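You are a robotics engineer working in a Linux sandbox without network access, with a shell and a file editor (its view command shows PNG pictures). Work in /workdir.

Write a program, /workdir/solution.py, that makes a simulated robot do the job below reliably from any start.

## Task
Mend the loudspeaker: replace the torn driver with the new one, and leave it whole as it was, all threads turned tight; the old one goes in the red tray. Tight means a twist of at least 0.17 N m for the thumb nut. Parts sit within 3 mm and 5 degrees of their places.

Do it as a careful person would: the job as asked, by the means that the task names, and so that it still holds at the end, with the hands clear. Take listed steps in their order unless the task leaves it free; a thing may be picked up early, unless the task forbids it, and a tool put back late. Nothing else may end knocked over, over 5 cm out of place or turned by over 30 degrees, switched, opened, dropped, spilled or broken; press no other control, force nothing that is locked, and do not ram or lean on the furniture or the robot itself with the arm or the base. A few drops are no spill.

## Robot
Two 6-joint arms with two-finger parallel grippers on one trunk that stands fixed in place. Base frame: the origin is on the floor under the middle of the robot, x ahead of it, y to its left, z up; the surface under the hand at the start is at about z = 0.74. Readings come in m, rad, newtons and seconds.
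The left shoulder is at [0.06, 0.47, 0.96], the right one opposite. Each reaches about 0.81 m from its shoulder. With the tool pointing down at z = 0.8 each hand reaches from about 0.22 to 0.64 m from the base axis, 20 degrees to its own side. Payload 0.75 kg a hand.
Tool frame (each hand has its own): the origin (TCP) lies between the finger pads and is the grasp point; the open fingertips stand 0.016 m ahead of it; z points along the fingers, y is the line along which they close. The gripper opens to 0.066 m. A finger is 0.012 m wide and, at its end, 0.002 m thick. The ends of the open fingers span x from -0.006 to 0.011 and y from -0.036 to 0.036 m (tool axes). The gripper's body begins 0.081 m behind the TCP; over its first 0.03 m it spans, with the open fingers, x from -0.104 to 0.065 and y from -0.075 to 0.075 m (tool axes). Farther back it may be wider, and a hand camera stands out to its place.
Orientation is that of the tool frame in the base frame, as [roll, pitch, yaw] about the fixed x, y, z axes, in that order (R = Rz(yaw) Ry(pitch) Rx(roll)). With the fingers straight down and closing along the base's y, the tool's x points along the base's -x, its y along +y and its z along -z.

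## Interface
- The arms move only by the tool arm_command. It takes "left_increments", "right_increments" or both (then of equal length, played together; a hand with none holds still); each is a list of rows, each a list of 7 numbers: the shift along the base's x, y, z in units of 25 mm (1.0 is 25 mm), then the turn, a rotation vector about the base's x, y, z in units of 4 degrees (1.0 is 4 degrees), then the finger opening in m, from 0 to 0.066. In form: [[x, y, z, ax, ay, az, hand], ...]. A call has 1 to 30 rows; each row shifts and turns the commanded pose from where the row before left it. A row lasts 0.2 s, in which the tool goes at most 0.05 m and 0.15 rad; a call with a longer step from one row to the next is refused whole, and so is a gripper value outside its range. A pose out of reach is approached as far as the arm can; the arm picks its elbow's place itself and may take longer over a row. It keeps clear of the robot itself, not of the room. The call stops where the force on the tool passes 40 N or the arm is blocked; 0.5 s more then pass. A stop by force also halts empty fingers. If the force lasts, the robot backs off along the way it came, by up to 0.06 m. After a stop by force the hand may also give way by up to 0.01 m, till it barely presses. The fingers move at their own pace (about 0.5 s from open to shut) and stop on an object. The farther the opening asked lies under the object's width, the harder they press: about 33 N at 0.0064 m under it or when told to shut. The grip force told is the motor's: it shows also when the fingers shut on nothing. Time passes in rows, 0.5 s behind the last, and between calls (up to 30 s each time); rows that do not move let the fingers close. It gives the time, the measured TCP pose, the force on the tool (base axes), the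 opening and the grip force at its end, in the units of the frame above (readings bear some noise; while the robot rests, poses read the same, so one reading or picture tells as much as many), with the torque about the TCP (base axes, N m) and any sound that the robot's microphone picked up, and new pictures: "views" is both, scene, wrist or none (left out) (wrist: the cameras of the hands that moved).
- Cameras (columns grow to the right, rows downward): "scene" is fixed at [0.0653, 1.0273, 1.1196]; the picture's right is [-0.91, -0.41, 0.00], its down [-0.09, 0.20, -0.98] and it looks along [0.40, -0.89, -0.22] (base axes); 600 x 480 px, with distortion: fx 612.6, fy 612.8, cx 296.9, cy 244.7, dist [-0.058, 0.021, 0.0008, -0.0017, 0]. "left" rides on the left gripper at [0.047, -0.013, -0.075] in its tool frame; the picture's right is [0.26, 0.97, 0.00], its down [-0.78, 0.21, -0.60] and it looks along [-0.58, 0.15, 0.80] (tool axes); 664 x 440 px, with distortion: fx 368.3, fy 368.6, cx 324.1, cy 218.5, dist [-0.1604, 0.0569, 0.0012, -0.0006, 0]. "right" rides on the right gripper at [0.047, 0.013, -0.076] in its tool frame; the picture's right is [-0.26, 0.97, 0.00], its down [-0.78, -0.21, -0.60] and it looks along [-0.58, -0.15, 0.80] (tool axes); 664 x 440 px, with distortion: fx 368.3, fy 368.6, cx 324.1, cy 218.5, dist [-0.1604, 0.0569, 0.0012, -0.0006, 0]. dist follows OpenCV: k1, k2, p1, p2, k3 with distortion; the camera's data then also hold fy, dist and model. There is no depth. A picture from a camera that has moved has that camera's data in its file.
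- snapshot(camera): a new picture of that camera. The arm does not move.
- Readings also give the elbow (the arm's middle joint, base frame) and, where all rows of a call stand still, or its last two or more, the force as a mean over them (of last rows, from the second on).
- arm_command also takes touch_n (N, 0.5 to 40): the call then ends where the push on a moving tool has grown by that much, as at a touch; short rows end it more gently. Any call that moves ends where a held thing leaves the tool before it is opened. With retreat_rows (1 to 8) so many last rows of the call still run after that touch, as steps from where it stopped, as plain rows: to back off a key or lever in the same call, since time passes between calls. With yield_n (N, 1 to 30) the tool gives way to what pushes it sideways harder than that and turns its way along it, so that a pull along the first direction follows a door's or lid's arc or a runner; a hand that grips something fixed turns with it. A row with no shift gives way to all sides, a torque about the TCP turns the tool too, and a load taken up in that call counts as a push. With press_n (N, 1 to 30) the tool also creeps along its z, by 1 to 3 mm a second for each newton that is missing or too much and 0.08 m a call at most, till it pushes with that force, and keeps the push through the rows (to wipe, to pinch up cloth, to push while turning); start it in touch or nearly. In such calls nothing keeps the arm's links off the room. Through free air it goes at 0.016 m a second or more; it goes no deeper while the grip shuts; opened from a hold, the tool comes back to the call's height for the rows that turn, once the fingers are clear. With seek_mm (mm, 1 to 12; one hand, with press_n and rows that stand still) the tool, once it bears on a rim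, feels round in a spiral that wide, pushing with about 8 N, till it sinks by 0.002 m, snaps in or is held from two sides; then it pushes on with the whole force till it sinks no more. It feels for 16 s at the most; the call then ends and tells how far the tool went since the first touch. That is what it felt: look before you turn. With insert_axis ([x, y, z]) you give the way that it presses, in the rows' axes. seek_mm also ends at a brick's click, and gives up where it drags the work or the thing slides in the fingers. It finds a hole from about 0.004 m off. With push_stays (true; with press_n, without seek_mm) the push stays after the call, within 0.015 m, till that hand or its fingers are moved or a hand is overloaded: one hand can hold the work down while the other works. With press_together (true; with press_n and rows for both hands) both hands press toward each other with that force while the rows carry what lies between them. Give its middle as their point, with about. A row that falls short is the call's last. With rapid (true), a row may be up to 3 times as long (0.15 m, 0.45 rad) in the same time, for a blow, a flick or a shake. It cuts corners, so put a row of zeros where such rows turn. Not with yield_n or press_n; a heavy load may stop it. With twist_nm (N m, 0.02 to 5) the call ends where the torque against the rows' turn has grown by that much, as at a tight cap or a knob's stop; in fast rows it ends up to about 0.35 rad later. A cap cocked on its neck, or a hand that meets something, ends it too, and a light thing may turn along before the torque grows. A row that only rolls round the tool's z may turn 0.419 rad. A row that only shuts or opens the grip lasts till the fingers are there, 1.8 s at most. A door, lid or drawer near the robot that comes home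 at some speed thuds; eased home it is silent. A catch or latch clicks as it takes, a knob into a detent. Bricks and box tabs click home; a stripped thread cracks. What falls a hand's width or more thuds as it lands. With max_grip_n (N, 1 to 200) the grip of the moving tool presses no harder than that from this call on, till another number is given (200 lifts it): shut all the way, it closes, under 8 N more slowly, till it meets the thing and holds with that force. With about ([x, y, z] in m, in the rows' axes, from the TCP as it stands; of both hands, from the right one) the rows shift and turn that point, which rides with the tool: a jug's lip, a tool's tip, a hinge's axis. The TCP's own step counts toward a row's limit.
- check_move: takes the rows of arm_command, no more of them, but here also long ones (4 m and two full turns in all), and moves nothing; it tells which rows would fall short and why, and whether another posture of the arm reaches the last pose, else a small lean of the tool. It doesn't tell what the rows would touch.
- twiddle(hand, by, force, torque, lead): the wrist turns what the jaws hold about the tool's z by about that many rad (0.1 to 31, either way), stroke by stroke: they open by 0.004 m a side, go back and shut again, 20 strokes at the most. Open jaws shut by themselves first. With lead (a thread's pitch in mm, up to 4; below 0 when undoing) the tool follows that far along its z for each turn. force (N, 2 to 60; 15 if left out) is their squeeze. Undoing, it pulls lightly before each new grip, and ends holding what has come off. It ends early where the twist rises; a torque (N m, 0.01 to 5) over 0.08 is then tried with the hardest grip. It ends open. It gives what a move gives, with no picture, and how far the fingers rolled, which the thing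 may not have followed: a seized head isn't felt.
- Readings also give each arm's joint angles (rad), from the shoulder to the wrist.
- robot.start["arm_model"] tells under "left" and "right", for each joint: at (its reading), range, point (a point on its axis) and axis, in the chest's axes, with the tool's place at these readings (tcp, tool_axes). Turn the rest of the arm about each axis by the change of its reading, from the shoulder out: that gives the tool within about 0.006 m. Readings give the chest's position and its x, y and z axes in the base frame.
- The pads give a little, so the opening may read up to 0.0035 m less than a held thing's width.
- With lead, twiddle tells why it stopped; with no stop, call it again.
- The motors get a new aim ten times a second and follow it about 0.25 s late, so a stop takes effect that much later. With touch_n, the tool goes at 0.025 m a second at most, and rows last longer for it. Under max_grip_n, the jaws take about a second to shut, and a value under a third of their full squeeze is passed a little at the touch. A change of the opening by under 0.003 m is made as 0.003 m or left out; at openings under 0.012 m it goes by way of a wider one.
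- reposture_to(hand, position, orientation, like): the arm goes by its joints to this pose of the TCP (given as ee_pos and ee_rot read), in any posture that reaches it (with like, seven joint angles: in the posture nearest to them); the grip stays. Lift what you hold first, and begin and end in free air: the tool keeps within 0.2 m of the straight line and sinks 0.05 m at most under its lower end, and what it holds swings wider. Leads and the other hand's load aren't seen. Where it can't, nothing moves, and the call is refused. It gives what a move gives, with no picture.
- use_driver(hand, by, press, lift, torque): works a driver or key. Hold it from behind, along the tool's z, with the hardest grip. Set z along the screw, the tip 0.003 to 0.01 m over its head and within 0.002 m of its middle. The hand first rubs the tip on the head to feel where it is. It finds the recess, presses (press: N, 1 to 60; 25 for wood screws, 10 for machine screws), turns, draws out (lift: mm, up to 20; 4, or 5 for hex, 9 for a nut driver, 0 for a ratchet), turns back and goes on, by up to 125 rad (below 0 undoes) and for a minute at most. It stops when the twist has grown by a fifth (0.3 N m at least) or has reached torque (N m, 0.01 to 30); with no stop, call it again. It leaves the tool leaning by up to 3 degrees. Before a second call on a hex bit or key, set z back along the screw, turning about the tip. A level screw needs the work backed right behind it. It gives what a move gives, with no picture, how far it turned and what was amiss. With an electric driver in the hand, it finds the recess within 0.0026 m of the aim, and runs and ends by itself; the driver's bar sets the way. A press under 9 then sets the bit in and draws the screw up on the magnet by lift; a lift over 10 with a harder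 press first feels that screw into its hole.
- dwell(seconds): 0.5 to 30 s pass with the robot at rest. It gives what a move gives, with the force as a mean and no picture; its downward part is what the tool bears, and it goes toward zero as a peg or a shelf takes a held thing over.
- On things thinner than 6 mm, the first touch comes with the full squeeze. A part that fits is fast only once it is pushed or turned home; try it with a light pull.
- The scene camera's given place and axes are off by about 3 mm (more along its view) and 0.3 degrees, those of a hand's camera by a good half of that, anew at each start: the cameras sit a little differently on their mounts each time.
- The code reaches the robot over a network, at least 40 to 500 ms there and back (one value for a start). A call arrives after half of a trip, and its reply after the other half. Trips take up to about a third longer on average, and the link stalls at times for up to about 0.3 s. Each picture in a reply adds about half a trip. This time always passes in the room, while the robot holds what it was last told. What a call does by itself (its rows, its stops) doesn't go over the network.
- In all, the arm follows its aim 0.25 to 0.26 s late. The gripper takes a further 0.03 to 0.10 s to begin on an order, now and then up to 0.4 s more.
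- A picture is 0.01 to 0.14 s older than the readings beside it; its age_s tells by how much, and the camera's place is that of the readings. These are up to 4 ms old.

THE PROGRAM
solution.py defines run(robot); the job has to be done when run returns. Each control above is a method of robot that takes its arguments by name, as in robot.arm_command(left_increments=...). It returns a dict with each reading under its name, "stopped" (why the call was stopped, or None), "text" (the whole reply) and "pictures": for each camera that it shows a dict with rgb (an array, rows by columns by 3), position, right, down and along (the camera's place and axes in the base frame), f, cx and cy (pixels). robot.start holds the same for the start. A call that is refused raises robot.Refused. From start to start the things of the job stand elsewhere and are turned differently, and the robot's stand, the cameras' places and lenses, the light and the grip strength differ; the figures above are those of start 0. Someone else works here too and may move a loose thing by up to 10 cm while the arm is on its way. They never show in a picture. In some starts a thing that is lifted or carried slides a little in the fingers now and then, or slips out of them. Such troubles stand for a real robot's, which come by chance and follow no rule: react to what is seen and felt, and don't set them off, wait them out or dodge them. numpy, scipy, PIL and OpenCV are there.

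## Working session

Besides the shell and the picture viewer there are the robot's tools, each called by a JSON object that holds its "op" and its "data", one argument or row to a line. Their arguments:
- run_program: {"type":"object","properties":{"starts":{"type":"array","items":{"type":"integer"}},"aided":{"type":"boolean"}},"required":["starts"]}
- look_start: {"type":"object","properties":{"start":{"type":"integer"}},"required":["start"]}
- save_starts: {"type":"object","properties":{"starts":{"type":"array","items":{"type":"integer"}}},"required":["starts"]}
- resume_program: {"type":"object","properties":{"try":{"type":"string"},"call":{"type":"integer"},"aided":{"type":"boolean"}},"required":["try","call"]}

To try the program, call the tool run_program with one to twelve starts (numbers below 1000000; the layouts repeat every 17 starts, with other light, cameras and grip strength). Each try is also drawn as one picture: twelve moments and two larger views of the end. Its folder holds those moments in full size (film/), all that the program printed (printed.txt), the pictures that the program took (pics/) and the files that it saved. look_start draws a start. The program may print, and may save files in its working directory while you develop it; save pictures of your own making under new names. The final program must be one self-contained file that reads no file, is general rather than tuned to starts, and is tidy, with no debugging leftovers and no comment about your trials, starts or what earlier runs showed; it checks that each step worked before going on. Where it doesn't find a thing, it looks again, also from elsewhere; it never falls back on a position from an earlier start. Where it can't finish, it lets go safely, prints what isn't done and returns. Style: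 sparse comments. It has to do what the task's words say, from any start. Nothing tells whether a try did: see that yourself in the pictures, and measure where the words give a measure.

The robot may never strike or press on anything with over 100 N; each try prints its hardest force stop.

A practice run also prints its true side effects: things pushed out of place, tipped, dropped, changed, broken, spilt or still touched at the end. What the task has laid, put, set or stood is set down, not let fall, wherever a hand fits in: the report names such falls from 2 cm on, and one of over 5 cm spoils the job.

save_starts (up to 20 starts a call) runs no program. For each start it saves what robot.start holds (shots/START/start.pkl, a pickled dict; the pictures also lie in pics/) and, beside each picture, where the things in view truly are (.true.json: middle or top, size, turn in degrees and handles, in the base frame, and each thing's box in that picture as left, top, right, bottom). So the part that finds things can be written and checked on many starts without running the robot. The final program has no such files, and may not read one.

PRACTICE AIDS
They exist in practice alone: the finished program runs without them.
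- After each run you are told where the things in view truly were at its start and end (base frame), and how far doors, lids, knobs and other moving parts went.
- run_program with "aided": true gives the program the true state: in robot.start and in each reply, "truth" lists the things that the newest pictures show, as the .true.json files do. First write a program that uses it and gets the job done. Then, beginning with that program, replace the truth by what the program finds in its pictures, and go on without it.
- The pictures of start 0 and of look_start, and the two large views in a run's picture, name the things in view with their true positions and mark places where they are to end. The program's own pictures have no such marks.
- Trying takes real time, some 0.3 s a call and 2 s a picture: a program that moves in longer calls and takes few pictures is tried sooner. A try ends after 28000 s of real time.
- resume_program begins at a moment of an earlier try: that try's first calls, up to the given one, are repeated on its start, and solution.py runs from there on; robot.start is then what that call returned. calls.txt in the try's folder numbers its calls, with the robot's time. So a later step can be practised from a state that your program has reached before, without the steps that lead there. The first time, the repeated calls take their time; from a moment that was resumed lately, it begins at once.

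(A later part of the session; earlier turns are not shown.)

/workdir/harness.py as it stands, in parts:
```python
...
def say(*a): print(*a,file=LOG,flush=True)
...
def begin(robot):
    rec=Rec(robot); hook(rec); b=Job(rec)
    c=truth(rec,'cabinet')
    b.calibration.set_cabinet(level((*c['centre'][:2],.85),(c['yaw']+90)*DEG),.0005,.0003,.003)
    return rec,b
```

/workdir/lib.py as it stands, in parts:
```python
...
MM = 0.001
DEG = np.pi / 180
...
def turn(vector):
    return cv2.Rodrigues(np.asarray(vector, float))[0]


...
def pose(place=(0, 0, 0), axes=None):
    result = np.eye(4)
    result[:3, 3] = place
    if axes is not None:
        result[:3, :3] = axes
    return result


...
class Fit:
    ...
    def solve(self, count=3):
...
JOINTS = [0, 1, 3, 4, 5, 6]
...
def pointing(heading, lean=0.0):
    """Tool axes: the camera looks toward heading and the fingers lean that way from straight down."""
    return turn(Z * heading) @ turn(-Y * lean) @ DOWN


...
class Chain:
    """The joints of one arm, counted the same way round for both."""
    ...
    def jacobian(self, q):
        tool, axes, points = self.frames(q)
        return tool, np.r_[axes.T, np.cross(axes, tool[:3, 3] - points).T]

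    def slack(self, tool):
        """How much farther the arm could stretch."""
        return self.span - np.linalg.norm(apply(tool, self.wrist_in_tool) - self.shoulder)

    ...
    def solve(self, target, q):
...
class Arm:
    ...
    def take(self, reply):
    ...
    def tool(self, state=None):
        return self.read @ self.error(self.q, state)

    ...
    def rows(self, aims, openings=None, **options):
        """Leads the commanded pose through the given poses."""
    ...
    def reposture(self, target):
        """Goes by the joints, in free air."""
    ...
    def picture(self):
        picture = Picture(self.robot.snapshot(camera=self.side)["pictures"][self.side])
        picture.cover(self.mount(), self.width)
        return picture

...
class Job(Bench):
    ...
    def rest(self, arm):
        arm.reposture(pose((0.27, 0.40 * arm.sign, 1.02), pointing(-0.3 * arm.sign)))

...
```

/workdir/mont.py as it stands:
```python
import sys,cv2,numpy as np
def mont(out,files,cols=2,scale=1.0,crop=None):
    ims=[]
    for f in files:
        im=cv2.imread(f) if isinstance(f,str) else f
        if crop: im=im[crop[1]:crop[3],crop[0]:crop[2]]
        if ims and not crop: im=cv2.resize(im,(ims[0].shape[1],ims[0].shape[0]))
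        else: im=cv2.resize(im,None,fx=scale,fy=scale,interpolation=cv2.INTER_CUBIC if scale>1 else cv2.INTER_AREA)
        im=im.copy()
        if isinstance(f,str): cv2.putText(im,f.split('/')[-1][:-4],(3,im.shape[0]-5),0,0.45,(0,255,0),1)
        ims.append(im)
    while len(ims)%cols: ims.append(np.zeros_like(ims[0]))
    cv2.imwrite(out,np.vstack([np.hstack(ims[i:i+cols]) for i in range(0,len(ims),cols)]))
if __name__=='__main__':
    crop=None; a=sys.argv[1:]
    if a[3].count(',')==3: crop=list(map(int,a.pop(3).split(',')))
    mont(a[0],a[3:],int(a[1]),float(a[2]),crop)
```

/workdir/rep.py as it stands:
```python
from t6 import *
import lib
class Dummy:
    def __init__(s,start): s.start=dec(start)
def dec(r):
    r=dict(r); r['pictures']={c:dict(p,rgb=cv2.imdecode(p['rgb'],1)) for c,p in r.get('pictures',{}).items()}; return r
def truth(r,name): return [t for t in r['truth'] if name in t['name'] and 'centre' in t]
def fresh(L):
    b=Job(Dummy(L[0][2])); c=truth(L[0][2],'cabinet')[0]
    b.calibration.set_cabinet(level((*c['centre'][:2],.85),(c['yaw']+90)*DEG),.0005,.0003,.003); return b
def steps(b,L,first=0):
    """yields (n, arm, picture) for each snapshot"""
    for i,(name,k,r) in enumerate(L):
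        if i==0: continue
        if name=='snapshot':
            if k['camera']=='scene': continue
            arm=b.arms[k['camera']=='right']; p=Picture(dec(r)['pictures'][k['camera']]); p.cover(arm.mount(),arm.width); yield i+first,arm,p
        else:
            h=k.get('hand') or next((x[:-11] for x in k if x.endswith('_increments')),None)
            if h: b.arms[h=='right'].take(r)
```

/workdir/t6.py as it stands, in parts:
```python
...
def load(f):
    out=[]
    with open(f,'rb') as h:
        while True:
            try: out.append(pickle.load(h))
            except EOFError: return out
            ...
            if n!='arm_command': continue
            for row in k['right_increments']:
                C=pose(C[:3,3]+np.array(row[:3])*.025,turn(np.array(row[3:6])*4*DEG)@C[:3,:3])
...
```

View /workdir/v/m_scene.jpg

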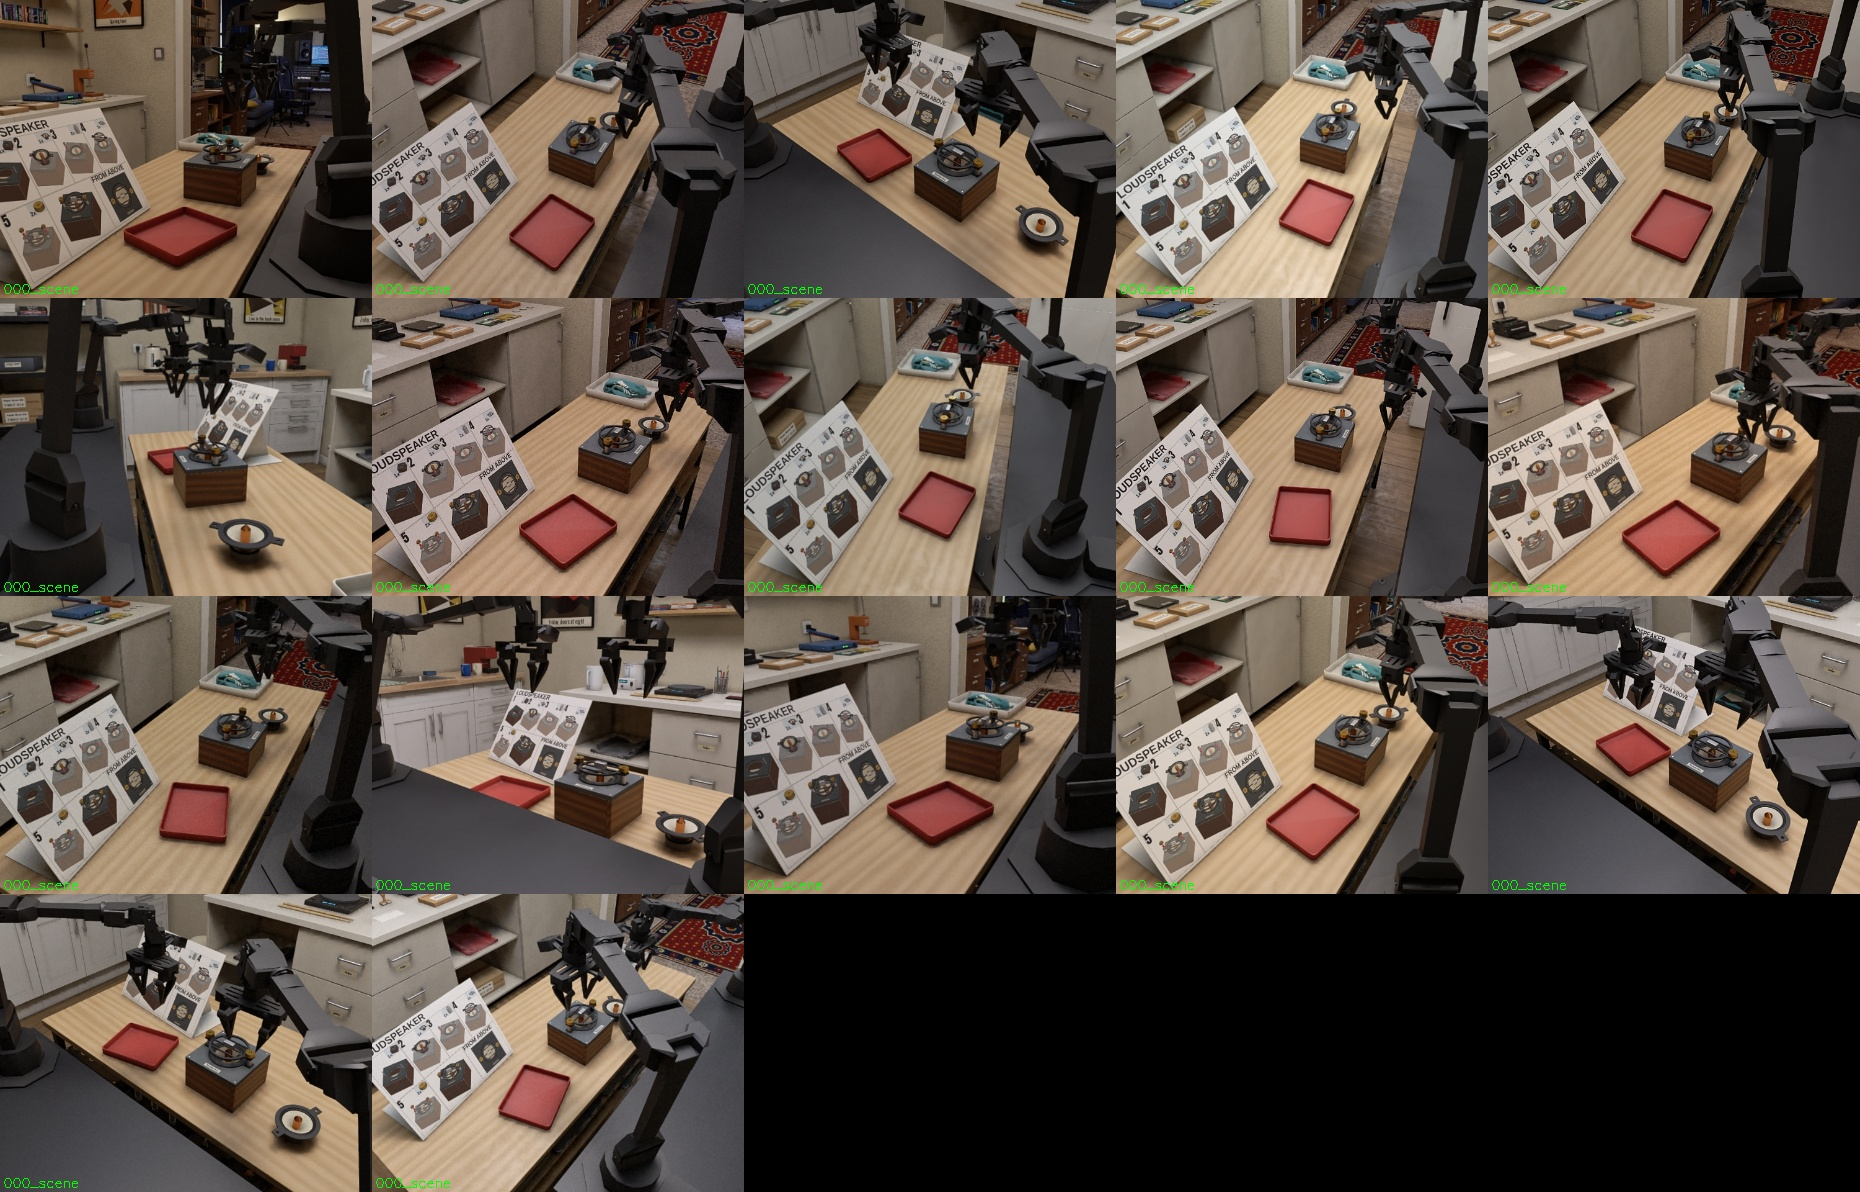

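```bash
cd /workdir && python3 mont.py v/m_w.jpg 4 0.6 $(for i in 0 1 8 16; do ls shots/$i/pics/*left.png shots/$i/pics/*right.png; done) runs/022_start10/ov/0161.jpg runs/022_start10/ov/0172.jpg runs/022_start10/ov/0182.jpg runs/022_start10/ov/0187.jpg runs/022_start10/ov/0189.jpg runs/022_start10/ov/0197.jpg runs/022_start10/ov/0200.jpg runs/022_start10/ov/0215.jpg; cat t6.py | head -20
```

```text
from viz import *
import sys
def load(f):
    out=[]
    with open(f,'rb') as h:
        while True:
            try: out.append(pickle.load(h))
            except EOFError: return out
if __name__=='__main__':
  st=pickle.load(open('shots/0/start.pkl','rb'))
  chest=pose(st['chest position'])
  ch=Chain(st['arm_model']['right'],chest)
  print(st['arm_model']['right'])
  for run in ('008_start0','006_start0'):
    L=load(f'runs/{run}/rec.pkl'); r0=L[0][2]
    for name,C in (('read',tool(r0,'right')),('down',pose(r0['right_ee_pos'],DOWN))):
        print(run,name); 
        for n,k,r in L[1:]:
            if n=='twiddle': break
            if n!='arm_command': continue
```

View /workdir/v/m_w.jpg

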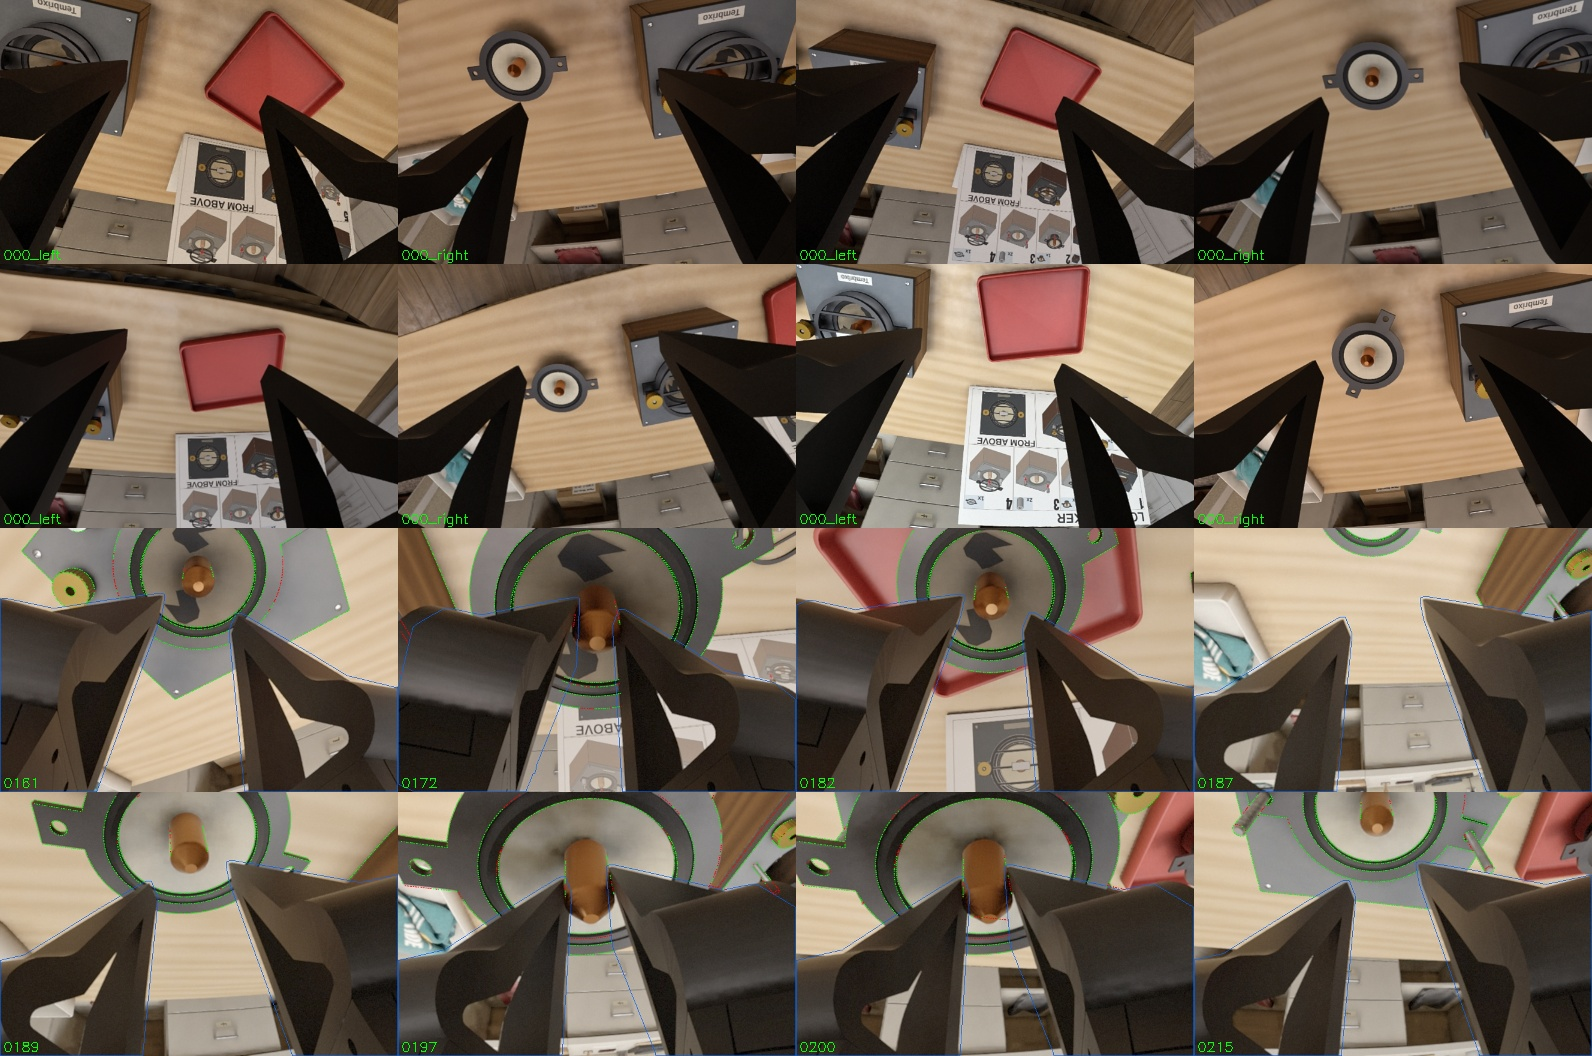

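```bash
cd /workdir && cat > t11.py <<'EOF'
from rep import *
import sys
run,h,a,z=sys.argv[1],sys.argv[2],int(sys.argv[3]),int(sys.argv[4])
L=load(f'runs/{run}/rec.pkl'); st=dec(L[0][2]); chest=pose(st['chest position'])
ch=Chain(st['arm_model'][h],chest); aim=None
for i,(n,k,r) in enumerate(L):
    if n=='reposture_to' and k['hand']==h: aim=pose(k['position'],Rotation.from_euler('xyz',k['orientation']).as_matrix())
    elif n=='arm_command' and h+'_increments' in k and aim is not None:
        for row in np.array(k[h+'_increments']): aim=pose(aim[:3,3]+row[:3]*.025,turn(row[3:6]*4*DEG)@aim[:3,:3])
        if r['stopped']: aim=None
    else: continue
    if a<=i<=z and aim is not None:
        q0=np.array(r[h+'_joint angles'])[JOINTS]*ch.signs; q=ch.solve(tool(r,h),q0); J=ch.jacobian(q)[1]
        tau=J.T@np.r_[r[h+'_ft_torque'],r[h+'_ft_force']]
        print(i,'q',q0[[1,2,4]].round(3),'qm',q[[1,2,4]].round(3),'lag',((ch.solve(aim,q)-q)*1000).round()[[0,1,2,4]],'tau',tau.round(2)[[0,1,2,4]],'slack %.0f %.0f'%(ch.slack(tool(r,h))/MM,ch.slack(aim)/MM),'dz %.0f'%((aim[2,3]-tool(r,h)[2,3])/MM))
EOF
python3 t11.py 022_start10 right 186 215; python3 t11.py 022_start10 left 160 183;  python3 t11.py 022_start1 left 155 162
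```

```text
186 q [-0.058  1.976  0.941] qm [-0.058  1.977  0.94 ] lag [ -1.  -3. -10. -11.] tau [-0.17 -0.17  0.56  0.5 ] slack 225 222 dz 5
188 q [0.192 2.18  0.496] qm [0.193 2.181 0.494] lag [-6. -2. -0. -8.] tau [ 0.34 -0.76 -0.6  -0.15] slack 274 274 dz 1
190 q [0.199 2.182 0.473] qm [0.199 2.181 0.473] lag [-5. -3. -1. -9.] tau [-0.06 -0.36 -0.06  0.13] slack 275 274 dz 2
191 q [0.279 2.173 0.415] qm [0.279 2.173 0.414] lag [ -5.  -5. -12.  -2.] tau [0.08 0.18 1.17 0.61] slack 273 270 dz 5
192 q [0.288 2.171 0.414] qm [0.29  2.17  0.415] lag [-3. -5. -9. -3.] tau [ 0.1  -0.34  0.7   0.4 ] slack 272 270 dz 4
193 q [0.297 2.169 0.412] qm [0.297 2.17  0.412] lag [-5. -2. -9. -0.] tau [0.04 0.12 0.67 0.33] slack 272 270 dz 3
194 q [0.302 2.169 0.412] qm [0.303 2.17  0.413] lag [-1. -4. -9.  5.] tau [ 0.07 -0.07  0.76  0.33] slack 272 270 dz 3
195 q [0.304 2.168 0.417] qm [0.303 2.168 0.418] lag [-1. -5. -7.  0.] tau [0.2  0.13 0.7  0.21] slack 271 270 dz 4
196 q [-0.04   1.972  0.939] qm [-0.041  1.974  0.938] lag [ -1. -30. -17.  -1.] tau [0.25 2.36 1.73 0.06] slack 224 220 dz 17
198 q [0.836 0.614 1.48 ] qm [0.837 0.612 1.482] lag [  0.   1. -48.  13.] tau [-0.11  2.91  2.65  1.42] slack 13 10 dz 16
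199 q [0.934 0.579 1.401] qm [0.932 0.582 1.399] lag [  3.  14. -73.  21.] tau [0.34 3.68 3.1  1.63] slack 11 7 dz 16
201 q [0.944 0.552 1.405] qm [0.944 0.551 1.405] lag [  5.   1. -53.  14.] tau [-0.89  3.2   2.78  1.58] slack 9 7 dz 17
202 q [0.96  0.534 1.414] qm [0.962 0.53  1.416] lag [  3.  -9. -32.   4.] tau [-0.46  3.29  2.88  1.63] slack 8 7 dz 17
203 q [0.96  0.553 1.408] qm [0.96  0.554 1.407] lag [  3.  -6. -41.  13.] tau [-0.47  3.3   2.73  1.39] slack 10 8 dz 18
205 q [0.962 0.532 1.41 ] qm [0.96  0.534 1.408] lag [  3. -30. -21.   0.] tau [-0.17  2.26  0.86 -0.32] slack 9 8 dz 27
206 q [0.995 0.503 1.445] qm [0.996 0.502 1.446] lag [  2. -28.  12. -15.] tau [-0.44  3.07  2.32  1.03] slack 7 8 dz 14
207 q [0.997 0.515 1.435] qm [0.998 0.512 1.436] lag [  2. -47.   1.  -5.] tau [-0.17  2.66  0.47 -1.18] slack 8 8 dz 29
208 q [0.997 0.508 1.442] qm [0.999 0.502 1.445] lag [  2. -71.  12. -14.] tau [ 0.18  4.25  1.1  -1.44] slack 7 8 dz 41
209 q [0.993 0.52  1.431] qm [0.995 0.516 1.434] lag [  2. -86.  -2.  -3.] tau [-0.01  4.28  0.39 -2.4 ] slack 8 8 dz 55
210 q [0.993 0.511 1.44 ] qm [0.995 0.506 1.444] lag [   1. -109.    8.  -13.] tau [ 0.5   5.37  0.82 -2.56] slack 7 8 dz 66
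212 q [0.977 0.667 1.283] qm [0.977 0.666 1.283] lag [   4. -105.   -2.   -7.] tau [ 0.67 -1.72 -4.46 -4.19] slack 17 17 dz 67
213 q [0.974 0.67  1.281] qm [0.975 0.67  1.28 ] lag [   3. -101.  -18.    7.] tau [ 0.55  0.39 -3.19 -3.91] slack 17 16 dz 70
214 q [0.983 0.438 1.487] qm [0.983 0.436 1.489] lag [  3.  -5. -22.   4.] tau [-0.74  0.4   0.92  1.05] slack 4 4 dz 10
160 q [0.756 0.876 1.475] qm [0.755 0.877 1.473] lag [ -2. -17.   4.  -3.] tau [0.38 0.47 1.37 1.11] slack 35 35 dz 8
162 q [0.759 0.873 1.491] qm [0.76  0.872 1.49 ] lag [ -2. -22.  10.   0.] tau [-0.26 -0.64 -0.73 -0.43] slack 34 35 dz 9
163 q [0.778 1.    1.335] qm [0.779 0.997 1.336] lag [ -2. -14.  13. -15.] tau [-0.28 -0.33 -0.21  0.02] slack 48 49 dz 4
164 q [0.782 1.012 1.321] qm [0.781 1.013 1.321] lag [-1. -4. -3.  1.] tau [-0.56 -0.36 -0.24  0.02] slack 50 49 dz 3
165 q [0.791 1.012 1.318] qm [0.791 1.012 1.318] lag [ -1. -11.  -2. -11.] tau [0.21 0.55 1.24 0.92] slack 50 49 dz 7
166 q [0.787 1.012 1.312] qm [0.787 1.012 1.313] lag [ -2. -40.  -2.  -6.] tau [-0.12  1.09 -0.27 -0.83] slack 50 49 dz 23
167 q [0.787 1.012 1.314] qm [0.787 1.01  1.317] lag [ -1. -40.  -0. -10.] tau [-0.04 -0.36 -0.59 -0.42] slack 50 49 dz 22
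168 q [0.75  0.918 1.45 ] qm [0.751 0.918 1.45 ] lag [  3. -49. -23.  11.] tau [ 0.18  2.6   0.92 -0.53] slack 39 37 dz 34
170 q [0.632 0.958 1.529] qm [0.632 0.959 1.528] lag [  0. -49.  -6.   6.] tau [-0.06  2.01 -0.34 -1.46] slack 44 43 dz 28
171 q [0.    1.881 1.215] qm [-0.     1.88   1.215] lag [ -2. -32.  -4.  -2.] tau [-0.1   1.48  0.11 -0.71] slack 202 201 dz 13
173 q [0.248 2.089 0.752] qm [0.249 2.09  0.752] lag [-5. -6. -5.  3.] tau [-0.12  0.85  0.63  0.14] slack 252 251 dz 3
174 q [0.297 2.091 0.717] qm [0.296 2.092 0.715] lag [-6. -7. -5. -5.] tau [-0.03  1.32  0.68  0.01] slack 252 251 dz 4
175 q [0.305 2.091 0.707] qm [0.307 2.091 0.708] lag [-5. -6. -4. -5.] tau [-0.15  1.04  0.64  0.06] slack 252 251 dz 3
176 q [0.309 2.093 0.702] qm [0.31  2.091 0.703] lag [-5.  1. -5.  0.] tau [ 0.51 -2.27 -0.79  0.17] slack 252 251 dz 1
177 q [0.311 2.093 0.702] qm [0.31  2.091 0.703] lag [-5.  8. -5.  0.] tau [ 0.43 -3.36 -1.64  0.22] slack 252 251 dz -2
178 q [0.311 2.091 0.703] qm [0.312 2.09  0.704] lag [-5. 13. -3. -1.] tau [ 0.35 -5.48 -2.4   0.33] slack 252 251 dz -4
179 q [0.312 2.089 0.707] qm [0.313 2.088 0.706] lag [-5. 18. -2.  9.] tau [ 0.27 -5.85 -3.07  0.04] slack 251 251 dz -6
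180 q [0.328 2.089 0.719] qm [0.328 2.087 0.722] lag [-3. -6. -2.  2.] tau [-0.12 -0.4  -0.2  -0.07] slack 251 251 dz 2
181 q [0.225 2.054 0.85 ] qm [0.225 2.054 0.85 ] lag [ -2. -29. -11.   1.] tau [-0.11  0.59  0.04 -0.3 ] slack 243 240 dz 13
183 q [0.079 1.955 1.086] qm [0.081 1.953 1.085] lag [ -1. -28. -14.   8.] tau [-0.05  0.8   0.41 -0.21] slack 219 216 dz 14
155 q [0.881 0.7   1.138] qm [0.881 0.701 1.137] lag [ -2.   5. -42.  17.] tau [-0.4   0.88  1.56  1.21] slack 19 16 dz 12
157 q [0.913 0.817 1.009] qm [0.913 0.817 1.009] lag [ -2.   1. -18.   8.] tau [-0.06 -0.44 -0.36 -0.12] slack 29 27 dz 6
158 q [0.92  0.819 1.007] qm [0.919 0.819 1.007] lag [ -1.  -2. -20.  11.] tau [ 0.42 -0.61 -0.05  0.2 ] slack 29 27 dz 8
159 q [0.922 0.819 1.004] qm [0.921 0.82  1.003] lag [ -1.  -4. -21.   2.] tau [0.74 0.3  1.08 0.97] slack 29 27 dz 11
160 q [0.922 0.819 0.998] qm [0.922 0.82  0.998] lag [ -1.  -5. -21.   7.] tau [-0.27 -2.71 -1.42 -0.17] slack 29 27 dz 11
161 q [0.915 0.691 1.162] qm [0.915 0.692 1.163] lag [  2. -57. -33.   5.] tau [-0.03  3.84  1.69 -0.18] slack 18 16 dz 49
```

```bash
cd /workdir && grep -n "#20[5-9]\|#21[0-4]" runs/022_start10/log.txt | grep -v look | cut -c1-260; python3 - <<'EOF'
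from rep import *
L=load('runs/022_start10/rec.pkl')
for i in (210,212,213,214): print(i,L[i][2]['text'].replace('\n',' | ')[:900]); print(np.round(L[i][1].get('right_increments'),3))
print(L[0][2]['arm_model']['right']['range'])
EOF
```

```text
385:  #205 t355 arm_ r n1 d[ 1.4  2.4 15.3] r2  -> [411.3  49.1 913.8] F[ 1.9  2.3 -3.7] T[-0.07, 0.03, 0.01] w20.4 g33
387:  #206 t356 arm_ r n1 d[ -2.8  -4.8 -25. ] r3  -> [409.2  46.2 901. ] F[-2.2 -4.7 -4.7] T[0.13, -0.09, 0.07] w20.4 g33
389:  #207 t357 arm_ r n1 d[ 0.4  0.6 10.9] r1  -> [409.2  46.2 896.8] F[ 4.2  5.5 -5. ] T[0.01, -0.01, 0.08] w20.4 g33
391:  #208 t358 arm_ r n1 d[ 0.3  0.5 14. ] r1  -> [409.   46.3 899.2] F[ 4.6  6.9 -7.8] T[0.09, -0.05, 0.15] w20.4 g33
393:  #209 t359 arm_ r n1 d[ 0.1  0.2 12.4] r1  -> [409.1  46.1 897.7] F[ 7.6 10.9 -8.4] T[0.11, -0.05, 0.11] w20.4 g33
395:  #210 t360 arm_ r n1 d[ 0.   0.  13.6] r1  -> [408.8  46.1 900.3] F[  7.8  12.6 -10.1] T[-0.01, -0.08, 0.13] w20.4 g33
402:  #212 t362 arm_ r n5 d[  2.8   5.1 -35.6] r2  -> [410.2  47.3 863.7] F[11.5 18.7 -0.5] T[0.07, 0.27, 0.07] w20.4 g33
405:  #213 t363 arm_ r n3 d[0. 0. 3.] r0  -> [410.7  47.  864.2] F[11.9 18.9 -3.8] T[-0.02, 0.03, 0.01] w32.4 g0
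406:  #214 t364 arm_ r n2 d[-2.6 -3.8  6.7] r4  -> [410.8  48.4 930. ] F[-2.2 -5.3 -0.5] T[0.07, -0.04, -0.02] w32.4 g0
210 time_s: 359.6 | left_ee_pos: [0.2695, 0.4002, 1.0189] | left_ee_rot: [3.127, 0.051, 2.81] | left_ft_force: [0.5, -0.9, 0.6] | left_ft_torque: [0.02, -0.02, -0.03] | left_gripper_width: 0.0324 | left_grasp_force: 0.1 | left_joint angles: [0.333, -0.485, 0.0, 2.173, -0.014, 1.405, 0.003] | left_elbow: [-0.0221, 0.4991, 1.253] | right_ee_pos: [0.4088, 0.0461, 0.9003] | right_ee_rot: [-3.131, 0.239, -2.677] | right_ft_force: [7.8, 12.6, -10.1] | right_ft_torque: [-0.01, -0.08, 0.13] | right_gripper_width: 0.0204 | right_grasp_force: 33.0 | right_joint angles: [1.019, 0.993, 0.0, 0.511, -0.134, 1.44, 0.56] | right_elbow: [0.2089, -0.2281, 1.074] | right joints allow a turn about the tool's z of: [2.443, -3.491] | chest position: [-0.0, 0.0002, 0.96] | chest axes: [[1.0, 0.0, -0.0002], [0.0, 1.0, -0.0001], [0.0002, 0.0001, 1.0]]
[[ 0.     0.     0.545  0.265 -0.163  0.     0.   ]]
212 time_s: 362.0 | left_ee_pos: [0.2695, 0.4002, 1.0189] | left_ee_rot: [3.127, 0.051, 2.81] | left_ft_force: [0.8, -0.3, -0.5] | left_ft_torque: [0.0, 0.04, 0.01] | left_gripper_width: 0.0324 | left_grasp_force: 0.1 | left_joint angles: [0.333, -0.485, 0.0, 2.173, -0.014, 1.405, 0.003] | left_elbow: [-0.0221, 0.4991, 1.253] | right_ee_pos: [0.4102, 0.0473, 0.8637] | right_ee_rot: [-3.137, 0.262, -2.696] | right_ft_force: [11.5, 18.7, -0.5] | right_ft_torque: [0.07, 0.27, 0.07] | right_gripper_width: 0.0204 | right_grasp_force: 33.1 | right_joint angles: [1.021, 0.977, 0.0, 0.667, -0.152, 1.283, 0.604] | right_elbow: [0.207, -0.2292, 1.078] | right joints allow a turn about the tool's z of: [2.443, -3.665] | chest position: [-0.0002, -0.0, 0.96] | chest axes: [[1.0, 0.0, 0.0001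], [0.0, 1.0, 0.0001], [-0.0001, -0.0001, 1.0]]
[[ 0.028  0.051 -0.356  0.044 -0.072 -0.042  0.   ]
 [ 0.028  0.051 -0.356  0.044 -0.072 -0.042  0.   ]
 [ 0.028  0.051 -0.356  0.044 -0.072 -0.042  0.   ]
 [ 0.028  0.051 -0.356  0.044 -0.072 -0.042  0.   ]
 [ 0.     0.     0.     0.    -0.     0.     0.   ]]
213 time_s: 363.4 | left_ee_pos: [0.2694, 0.4002, 1.0189] | left_ee_rot: [3.127, 0.051, 2.81] | left_ft_force: [1.6, -0.9, 0.0] | left_mean force: [0.56, -0.56, 0.0] | left_ft_torque: [0.02, 0.0, 0.03] | left_gripper_width: 0.0324 | left_grasp_force: 0.0 | left_joint angles: [0.333, -0.485, 0.0, 2.173, -0.014, 1.405, 0.003] | left_elbow: [-0.0229, 0.499, 1.253] | right_ee_pos: [0.4107, 0.047, 0.8642] | right_ee_rot: [-3.133, 0.267, -2.697] | right_ft_force: [11.1, 17.9, -3.8] | right_mean force: [11.86, 18.93, -3.77] | right_ft_torque: [-0.02, 0.03, 0.01] | right_gripper_width: 0.0324 | right_grasp_force: 0.1 | right_joint angles: [1.023, 0.974, 0.0, 0.67, -0.157, 1.281, 0.607] | right_elbow: [0.207, -0.2301, 1.079] | right joints allow a turn about the tool's z of: [2.443, -3.665] | chest position: [-0.0001, 0.0001, 0.96] | chest axes: [[1.0, 0.0, 0.0], [0.0, 1.0, 0.0], [0.0, 0.0, 1.0]]
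[[0.    0.    0.12  0.    0.    0.    0.   ]
 [0.    0.    0.    0.    0.    0.    0.032]
 [0.    0.    0.    0.    0.    0.    0.032]]
214 time_s: 364.5 | left_ee_pos: [0.2694, 0.4002, 1.0189] | left_ee_rot: [3.127, 0.051, 2.81] | left_ft_force: [0.7, 0.3, 0.3] | left_ft_torque: [0.0, -0.02, 0.01] | left_gripper_width: 0.0324 | left_grasp_force: 0.1 | left_joint angles: [0.333, -0.485, 0.0, 2.173, -0.014, 1.405, 0.003] | left_elbow: [-0.0229, 0.499, 1.253] | right_ee_pos: [0.4108, 0.0484, 0.93] | right_ee_rot: [3.138, 0.277, -2.699] | right_ft_force: [-2.2, -5.3, -0.5] | right_ft_torque: [0.07, -0.04, -0.02] | right_gripper_width: 0.0324 | right_grasp_force: 0.0 | right_joint angles: [1.023, 0.983, 0.0, 0.438, -0.148, 1.487, 0.574] | right_elbow: [0.207, -0.2288, 1.077] | right joints allow a turn about the tool's z of: [2.443, -3.491] | chest position: [-0.0001, 0.0001, 0.96] | chest axes: [[1.0, 0.0, 0.0], [0.0, 1.0, 0.0], [0.0, 0.0, 1.0]]
[[-0.103 -0.153  0.269 -0.913  0.56   0.037  0.032]
 [ 0.     0.     0.    -0.    -0.     0.     0.032]]
[[-3.05433, 3.05433], [-1.81514, 1.22173], [0.0, 0.0], [0.03491, 3.10669], [-3.05433, 3.05433], [-1.8326, 2.19911], [-3.05433, 3.05433]]
```

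```bash
cd /workdir && for r in 022_start1 022_start10 020_start8; do for h in left right; do echo $r $h; python3 t11.py $r $h 0 1000 | awk '{s=$0; sub(/.*lag \[/,"",s); split(s,a," "); if (a[2]+0<-42) print}' | sed 's/qm \[[^]]*\]//' | head -24; done; done
```

```text
022_start1 left
19 q [0.913 0.637 1.457]  lag [ -1. -45.   4.  -3.] tau [-0.17 -0.71 -1.65 -1.58] slack 14 15 dz 26
41 q [0.867 0.651 1.447]  lag [  1. -43. -10.  -3.] tau [ 0.14  0.88  0.44 -0.04] slack 16 15 dz 30
124 q [0.82  0.738 1.375]  lag [ -1. -43.  -8.  -6.] tau [ 0.26  0.88  0.36 -0.12] slack 22 22 dz 29
161 q [0.915 0.691 1.162]  lag [  2. -57. -33.   5.] tau [-0.03  3.84  1.69 -0.18] slack 18 16 dz 49
022_start1 right
87 q [0.702 0.951 1.497]  lag [ -0. -44.  -6.  -6.] tau [ 0.03  0.95  0.21 -0.39] slack 42 42 dz 26
99 q [0.864 0.717 1.492]  lag [  3. -43.   8. -11.] tau [ 0.14 -0.93 -2.09 -1.79] slack 20 21 dz 23
022_start10 left
168 q [0.75  0.918 1.45 ]  lag [  3. -49. -23.  11.] tau [ 0.18  2.6   0.92 -0.53] slack 39 37 dz 34
170 q [0.632 0.958 1.529]  lag [  0. -49.  -6.   6.] tau [-0.06  2.01 -0.34 -1.46] slack 44 43 dz 28
022_start10 right
53 q [0.916 0.627 1.604]  lag [  3. -47.   6. -12.] tau [-0.16  0.81  0.44 -0.01] slack 13 14 dz 25
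55 q [0.923 0.621 1.604]  lag [  3. -43.  -1.  -3.] tau [ 0.16 -0.31 -1.53 -1.66] slack 14 14 dz 25
61 q [0.915 0.635 1.606]  lag [ -1. -44.  -6.  -3.] tau [-0.09  0.13 -0.78 -1.06] slack 14 14 dz 27
84 q [0.876 0.651 1.606]  lag [  1. -46.   5.  -7.] tau [ 0.18 -0.62 -1.76 -1.7 ] slack 16 16 dz 25
93 q [0.721 0.932 1.473]  lag [ -3. -43.  -4.  -2.] tau [-0.4   0.03 -1.5  -1.43] slack 40 40 dz 25
148 q [0.871 0.623 1.62 ]  lag [ -4. -44.  -1.  -0.] tau [ 0.31 -0.47 -1.41 -1.43] slack 14 14 dz 26
150 q [0.836 0.695 1.593]  lag [ -8. -48.  19. -13.] tau [-0.21  0.65  0.02 -0.39] slack 19 20 dz 22
156 q [0.862 0.646 1.641]  lag [ -3. -50.   8. -10.] tau [-0.38  0.3   0.11 -0.1 ] slack 15 16 dz 26
207 q [0.997 0.515 1.435]  lag [  2. -47.   1.  -5.] tau [-0.17  2.66  0.47 -1.18] slack 8 8 dz 29
208 q [0.997 0.508 1.442]  lag [  2. -71.  12. -14.] tau [ 0.18  4.25  1.1  -1.44] slack 7 8 dz 41
209 q [0.993 0.52  1.431]  lag [  2. -86.  -2.  -3.] tau [-0.01  4.28  0.39 -2.4 ] slack 8 8 dz 55
210 q [0.993 0.511 1.44 ]  lag [   1. -109.    8.  -13.] tau [ 0.5   5.37  0.82 -2.56] slack 7 8 dz 66
212 q [0.977 0.667 1.283]  lag [   4. -105.   -2.   -7.] tau [ 0.67 -1.72 -4.46 -4.19] slack 17 17 dz 67
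213 q [0.974 0.67  1.281]  lag [   3. -101.  -18.    7.] tau [ 0.55  0.39 -3.19 -3.91] slack 17 16 dz 70
337 q [0.901 0.665 1.604]  lag [  0. -43.  -9.  -1.] tau [ 0.19  0.76 -0.22 -0.77] slack 17 16 dz 27
020_start8 left
020_start8 right
```

```bash
cd /workdir && cp solution.py v/sol_seq.py && cat > solution.py <<'EOF'
import sys; sys.path.insert(0,'/workdir')
from seq import *
def run(robot):
    rec,b=begin(robot); L,R=b.arms; ch=R.chain
    def show(tag):
        say(tag,'q',R.q.round(3),'lag',((ch.solve(R.aim,R.q)-R.q)*1000).round(),'z',(R.read[2,3]*1000).round(1))
    for q0 in ([0.27,0.995,0.514,-0.134,1.44,0.56],[0.27,0.80,0.95,-0.134,1.25,0.56]):
        q=np.array(q0); q[1]-=.25
        aim=ch.at(q); rec.reposture_to(hand='right',position=aim[:3,3].tolist(),orientation=Rotation.from_matrix(aim[:3,:3]).as_euler('xyz').tolist(),like=np.insert(q*ch.signs,2,0).tolist()); R.take(rec.last); R.aim=aim
        for k in range(5): q[1]+=.045; R.rows([ch.at(q)])
        show('down')
        for d in [-.02]*6+[.02]*6:
            q[1]+=d; R.rows([ch.at(q)]); show(d)
    for arm in b.arms:
        for p,h,l in(((.33,.42,1.0),0,0),((.30,.25,1.0),0,0.1)):
            arm.reposture(pose(np.array(p)*[1,arm.sign,1],pointing(h,l))); arm.picture()
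        b.rest(arm)
    rec.snapshot(camera='scene')
EOF
```

```text
(no output)
```

{"op": "run_program", "data": {
  "starts": [10,5,8,16,1,11],
  "aided": true
}}

```text
start 10: the program ran to its end; ended at 45 s after 47 calls; force stops 0; side effects: none; picture: runs/023_start10/film.png
truly, at the start (base frame, m): new driver middle [0.356, -0.221, 0.774], turned 81.0 degrees; spacer sleeve middle [0.41, 0.117, 0.865], turned -90.0 degrees; spacer sleeve middle [0.41, -0.017, 0.865], turned -90.0 degrees; speaker guard middle [0.41, 0.05, 0.885], turned -90.0 degrees; thumb nut middle [0.41, 0.117, 0.888], turned -90.0 degrees; thumb nut middle [0.41, -0.017, 0.888], turned -90.0 degrees; torn driver middle [0.41, 0.05, 0.836], turned -90.0 degrees; red tray top [0.389, 0.35, 0.745], turned -70.0 degrees; loudspeaker cabinet middle [0.41, 0.05, 0.816], turned -90.0 degrees; red tray middle [0.389, 0.35, 0.754], turned -70.0 degrees
truly, at the end (base frame, m): new driver middle [0.356, -0.221, 0.774], turned 81.0 degrees; spacer sleeve middle [0.41, 0.117, 0.865], turned -90.0 degrees; speaker guard middle [0.41, 0.05, 0.885], turned -90.0 degrees; torn driver middle [0.41, 0.05, 0.836], turned -90.0 degrees; red tray top [0.389, 0.35, 0.745], turned -70.0 degrees; red tray middle [0.389, 0.35, 0.754], turned -70.0 degrees; loudspeaker leaflet middle [0.641, 0.491, 0.873], turned -88.0 degrees; loudspeaker cabinet middle [0.41, 0.05, 0.816], turned -90.0 degrees

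start 5: the program ran to its end; ended at 45 s after 47 calls; force stops 0; side effects: none; picture: runs/023_start5/film.png
truly, at the start (base frame, m): new driver middle [0.397, -0.36, 0.774], turned -41.0 degrees; spacer sleeve middle [0.41, 0.017, 0.865], turned -90.0 degrees; spacer sleeve middle [0.41, -0.117, 0.865], turned -90.0 degrees; speaker guard middle [0.41, -0.05, 0.885], turned -90.0 degrees; thumb nut middle [0.41, 0.017, 0.888], turned -90.0 degrees; thumb nut middle [0.41, -0.117, 0.888], turned -90.0 degrees; torn driver middle [0.41, -0.05, 0.836], turned -90.0 degrees; red tray top [0.376, 0.216, 0.745], turned -79.0 degrees; loudspeaker cabinet middle [0.41, -0.05, 0.816], turned -90.0 degrees; red tray middle [0.376, 0.216, 0.754], turned -79.0 degrees; loudspeaker leaflet middle [0.636, 0.334, 0.873], turned -83.0 degrees
truly, at the end (base frame, m): new driver middle [0.397, -0.36, 0.774], turned -41.0 degrees; spacer sleeve middle [0.41, 0.017, 0.865], turned -90.0 degrees; spacer sleeve middle [0.41, -0.117, 0.865], turned -90.0 degrees; speaker guard middle [0.41, -0.05, 0.885], turned -90.0 degrees; thumb nut middle [0.41, 0.017, 0.888], turned -90.0 degrees; thumb nut middle [0.41, -0.117, 0.888], turned -90.0 degrees; torn driver middle [0.41, -0.05, 0.836], turned -90.0 degrees; red tray top [0.376, 0.216, 0.745], turned -79.0 degrees; red tray middle [0.376, 0.216, 0.754], turned -79.0 degrees; loudspeaker leaflet middle [0.636, 0.334, 0.873], turned -83.0 degrees; loudspeaker cabinet middle [0.41, -0.05, 0.816], turned -90.0 degrees

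start 8: the program ran to its end; ended at 43 s after 47 calls; force stops 0; side effects: none; picture: runs/023_start8/film.png
truly, at the start (base frame, m): new driver middle [0.511, -0.33, 0.774], turned -94.0 degrees; spacer sleeve middle [0.51, -0.033, 0.865], turned -90.0 degrees; spacer sleeve middle [0.51, -0.167, 0.865], turned -90.0 degrees; speaker guard middle [0.51, -0.1, 0.885], turned -90.0 degrees; thumb nut middle [0.51, -0.033, 0.888], turned -90.0 degrees; thumb nut middle [0.51, -0.167, 0.888], turned -90.0 degrees; torn driver middle [0.51, -0.1, 0.836], turned -90.0 degrees; red tray top [0.471, 0.215, 0.745], turned -73.0 degrees; loudspeaker cabinet middle [0.51, -0.1, 0.816], turned -90.0 degrees; red tray middle [0.471, 0.215, 0.754], turned -73.0 degrees
truly, at the end (base frame, m): new driver middle [0.511, -0.33, 0.774], turned -94.0 degrees; spacer sleeve middle [0.51, -0.033, 0.865], turned -90.0 degrees; spacer sleeve middle [0.51, -0.167, 0.865], turned -90.0 degrees; speaker guard middle [0.51, -0.1, 0.885], turned -90.0 degrees; thumb nut middle [0.51, -0.033, 0.888], turned -90.0 degrees; thumb nut middle [0.51, -0.167, 0.888], turned -90.0 degrees; torn driver middle [0.51, -0.1, 0.836], turned -90.0 degrees; red tray top [0.471, 0.215, 0.745], turned -73.0 degrees; red tray middle [0.471, 0.215, 0.754], turned -73.0 degrees
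truly, parts that move: beech bench leaf turns from 0 (shut) to 90 (open) degrees: -0 at the start, -0 to -0 on the way, -0 at the end

start 16: the program ran to its end; ended at 41 s after 47 calls; force stops 0; side effects: none; picture: runs/023_start16/film.png
truly, at the start (base frame, m): new driver middle [0.436, -0.113, 0.774], turned -38.0 degrees; spacer sleeve middle [0.46, 0.167, 0.865], turned -90.0 degrees; spacer sleeve middle [0.46, 0.033, 0.865], turned -90.0 degrees; speaker guard middle [0.46, 0.1, 0.885], turned -90.0 degrees; thumb nut middle [0.46, 0.167, 0.888], turned -90.0 degrees; thumb nut middle [0.46, 0.033, 0.888], turned -90.0 degrees; torn driver middle [0.46, 0.1, 0.836], turned -90.0 degrees; red tray top [0.422, 0.39, 0.745], turned -72.0 degrees; loudspeaker cabinet middle [0.46, 0.1, 0.816], turned -90.0 degrees; red tray middle [0.422, 0.39, 0.754], turned -72.0 degrees
truly, at the end (base frame, m): new driver middle [0.436, -0.113, 0.774], turned -38.0 degrees; spacer sleeve middle [0.46, 0.167, 0.865], turned -90.0 degrees; speaker guard middle [0.46, 0.1, 0.885], turned -90.0 degrees; thumb nut middle [0.46, 0.167, 0.888], turned -90.0 degrees; torn driver middle [0.46, 0.1, 0.836], turned -90.0 degrees; red tray top [0.422, 0.39, 0.745], turned -72.0 degrees; red tray middle [0.422, 0.39, 0.754], turned -72.0 degrees; loudspeaker cabinet middle [0.46, 0.1, 0.816], turned -90.0 degrees

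start 1: the program ran to its end; ended at 43 s after 47 calls; force stops 0; side effects: none; picture: runs/023_start1/film.png
truly, at the start (base frame, m): new driver middle [0.432, -0.281, 0.774], turned -102.0 degrees; spacer sleeve middle [0.46, 0.017, 0.865], turned -90.0 degrees; spacer sleeve middle [0.46, -0.117, 0.865], turned -90.0 degrees; speaker guard middle [0.46, -0.05, 0.885], turned -90.0 degrees; thumb nut middle [0.46, 0.017, 0.888], turned -90.0 degrees; thumb nut middle [0.46, -0.117, 0.888], turned -90.0 degrees; torn driver middle [0.46, -0.05, 0.836], turned -90.0 degrees; red tray top [0.409, 0.248, 0.745], turned -99.0 degrees; loudspeaker cabinet middle [0.46, -0.05, 0.816], turned -90.0 degrees; red tray middle [0.409, 0.248, 0.754], turned -99.0 degrees
truly, at the end (base frame, m): new driver middle [0.432, -0.281, 0.774], turned -102.0 degrees; spacer sleeve middle [0.46, -0.117, 0.865], turned -90.0 degrees; speaker guard middle [0.46, -0.05, 0.885], turned -90.0 degrees; thumb nut middle [0.46, 0.017, 0.888], turned -90.0 degrees; thumb nut middle [0.46, -0.117, 0.888], turned -90.0 degrees; torn driver middle [0.46, -0.05, 0.836], turned -90.0 degrees; red tray top [0.409, 0.248, 0.745], turned -99.0 degrees; red tray middle [0.409, 0.248, 0.754], turned -99.0 degrees

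start 11: the program ran to its end; ended at 45 s after 47 calls; force stops 0; side effects: none; picture: runs/023_start11/film.png
truly, at the start (base frame, m): new driver middle [0.4, -0.275, 0.774], turned -121.0 degrees; spacer sleeve middle [0.41, 0.017, 0.865], turned -90.0 degrees; spacer sleeve middle [0.41, -0.117, 0.865], turned -90.0 degrees; speaker guard middle [0.41, -0.05, 0.885], turned -90.0 degrees; thumb nut middle [0.41, 0.017, 0.888], turned -90.0 degrees; thumb nut middle [0.41, -0.117, 0.888], turned -90.0 degrees; torn driver middle [0.41, -0.05, 0.836], turned -90.0 degrees; red tray top [0.353, 0.231, 0.745], turned -84.0 degrees; loudspeaker cabinet middle [0.41, -0.05, 0.816], turned -90.0 degrees; red tray middle [0.353, 0.231, 0.754], turned -84.0 degrees
truly, at the end (base frame, m): new driver middle [0.4, -0.275, 0.774], turned -121.0 degrees; spacer sleeve middle [0.41, 0.017, 0.865], turned -90.0 degrees; spacer sleeve middle [0.41, -0.117, 0.865], turned -90.0 degrees; speaker guard middle [0.41, -0.05, 0.885], turned -90.0 degrees; thumb nut middle [0.41, 0.017, 0.888], turned -90.0 degrees; thumb nut middle [0.41, -0.117, 0.888], turned -90.0 degrees; torn driver middle [0.41, -0.05, 0.836], turned -90.0 degrees; red tray top [0.353, 0.231, 0.745], turned -84.0 degrees; red tray middle [0.353, 0.231, 0.754], turned -84.0 degrees; loudspeaker leaflet middle [0.638, 0.355, 0.873], turned -100.0 degrees; loudspeaker cabinet middle [0.41, -0.05, 0.816], turned -90.0 degrees
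```

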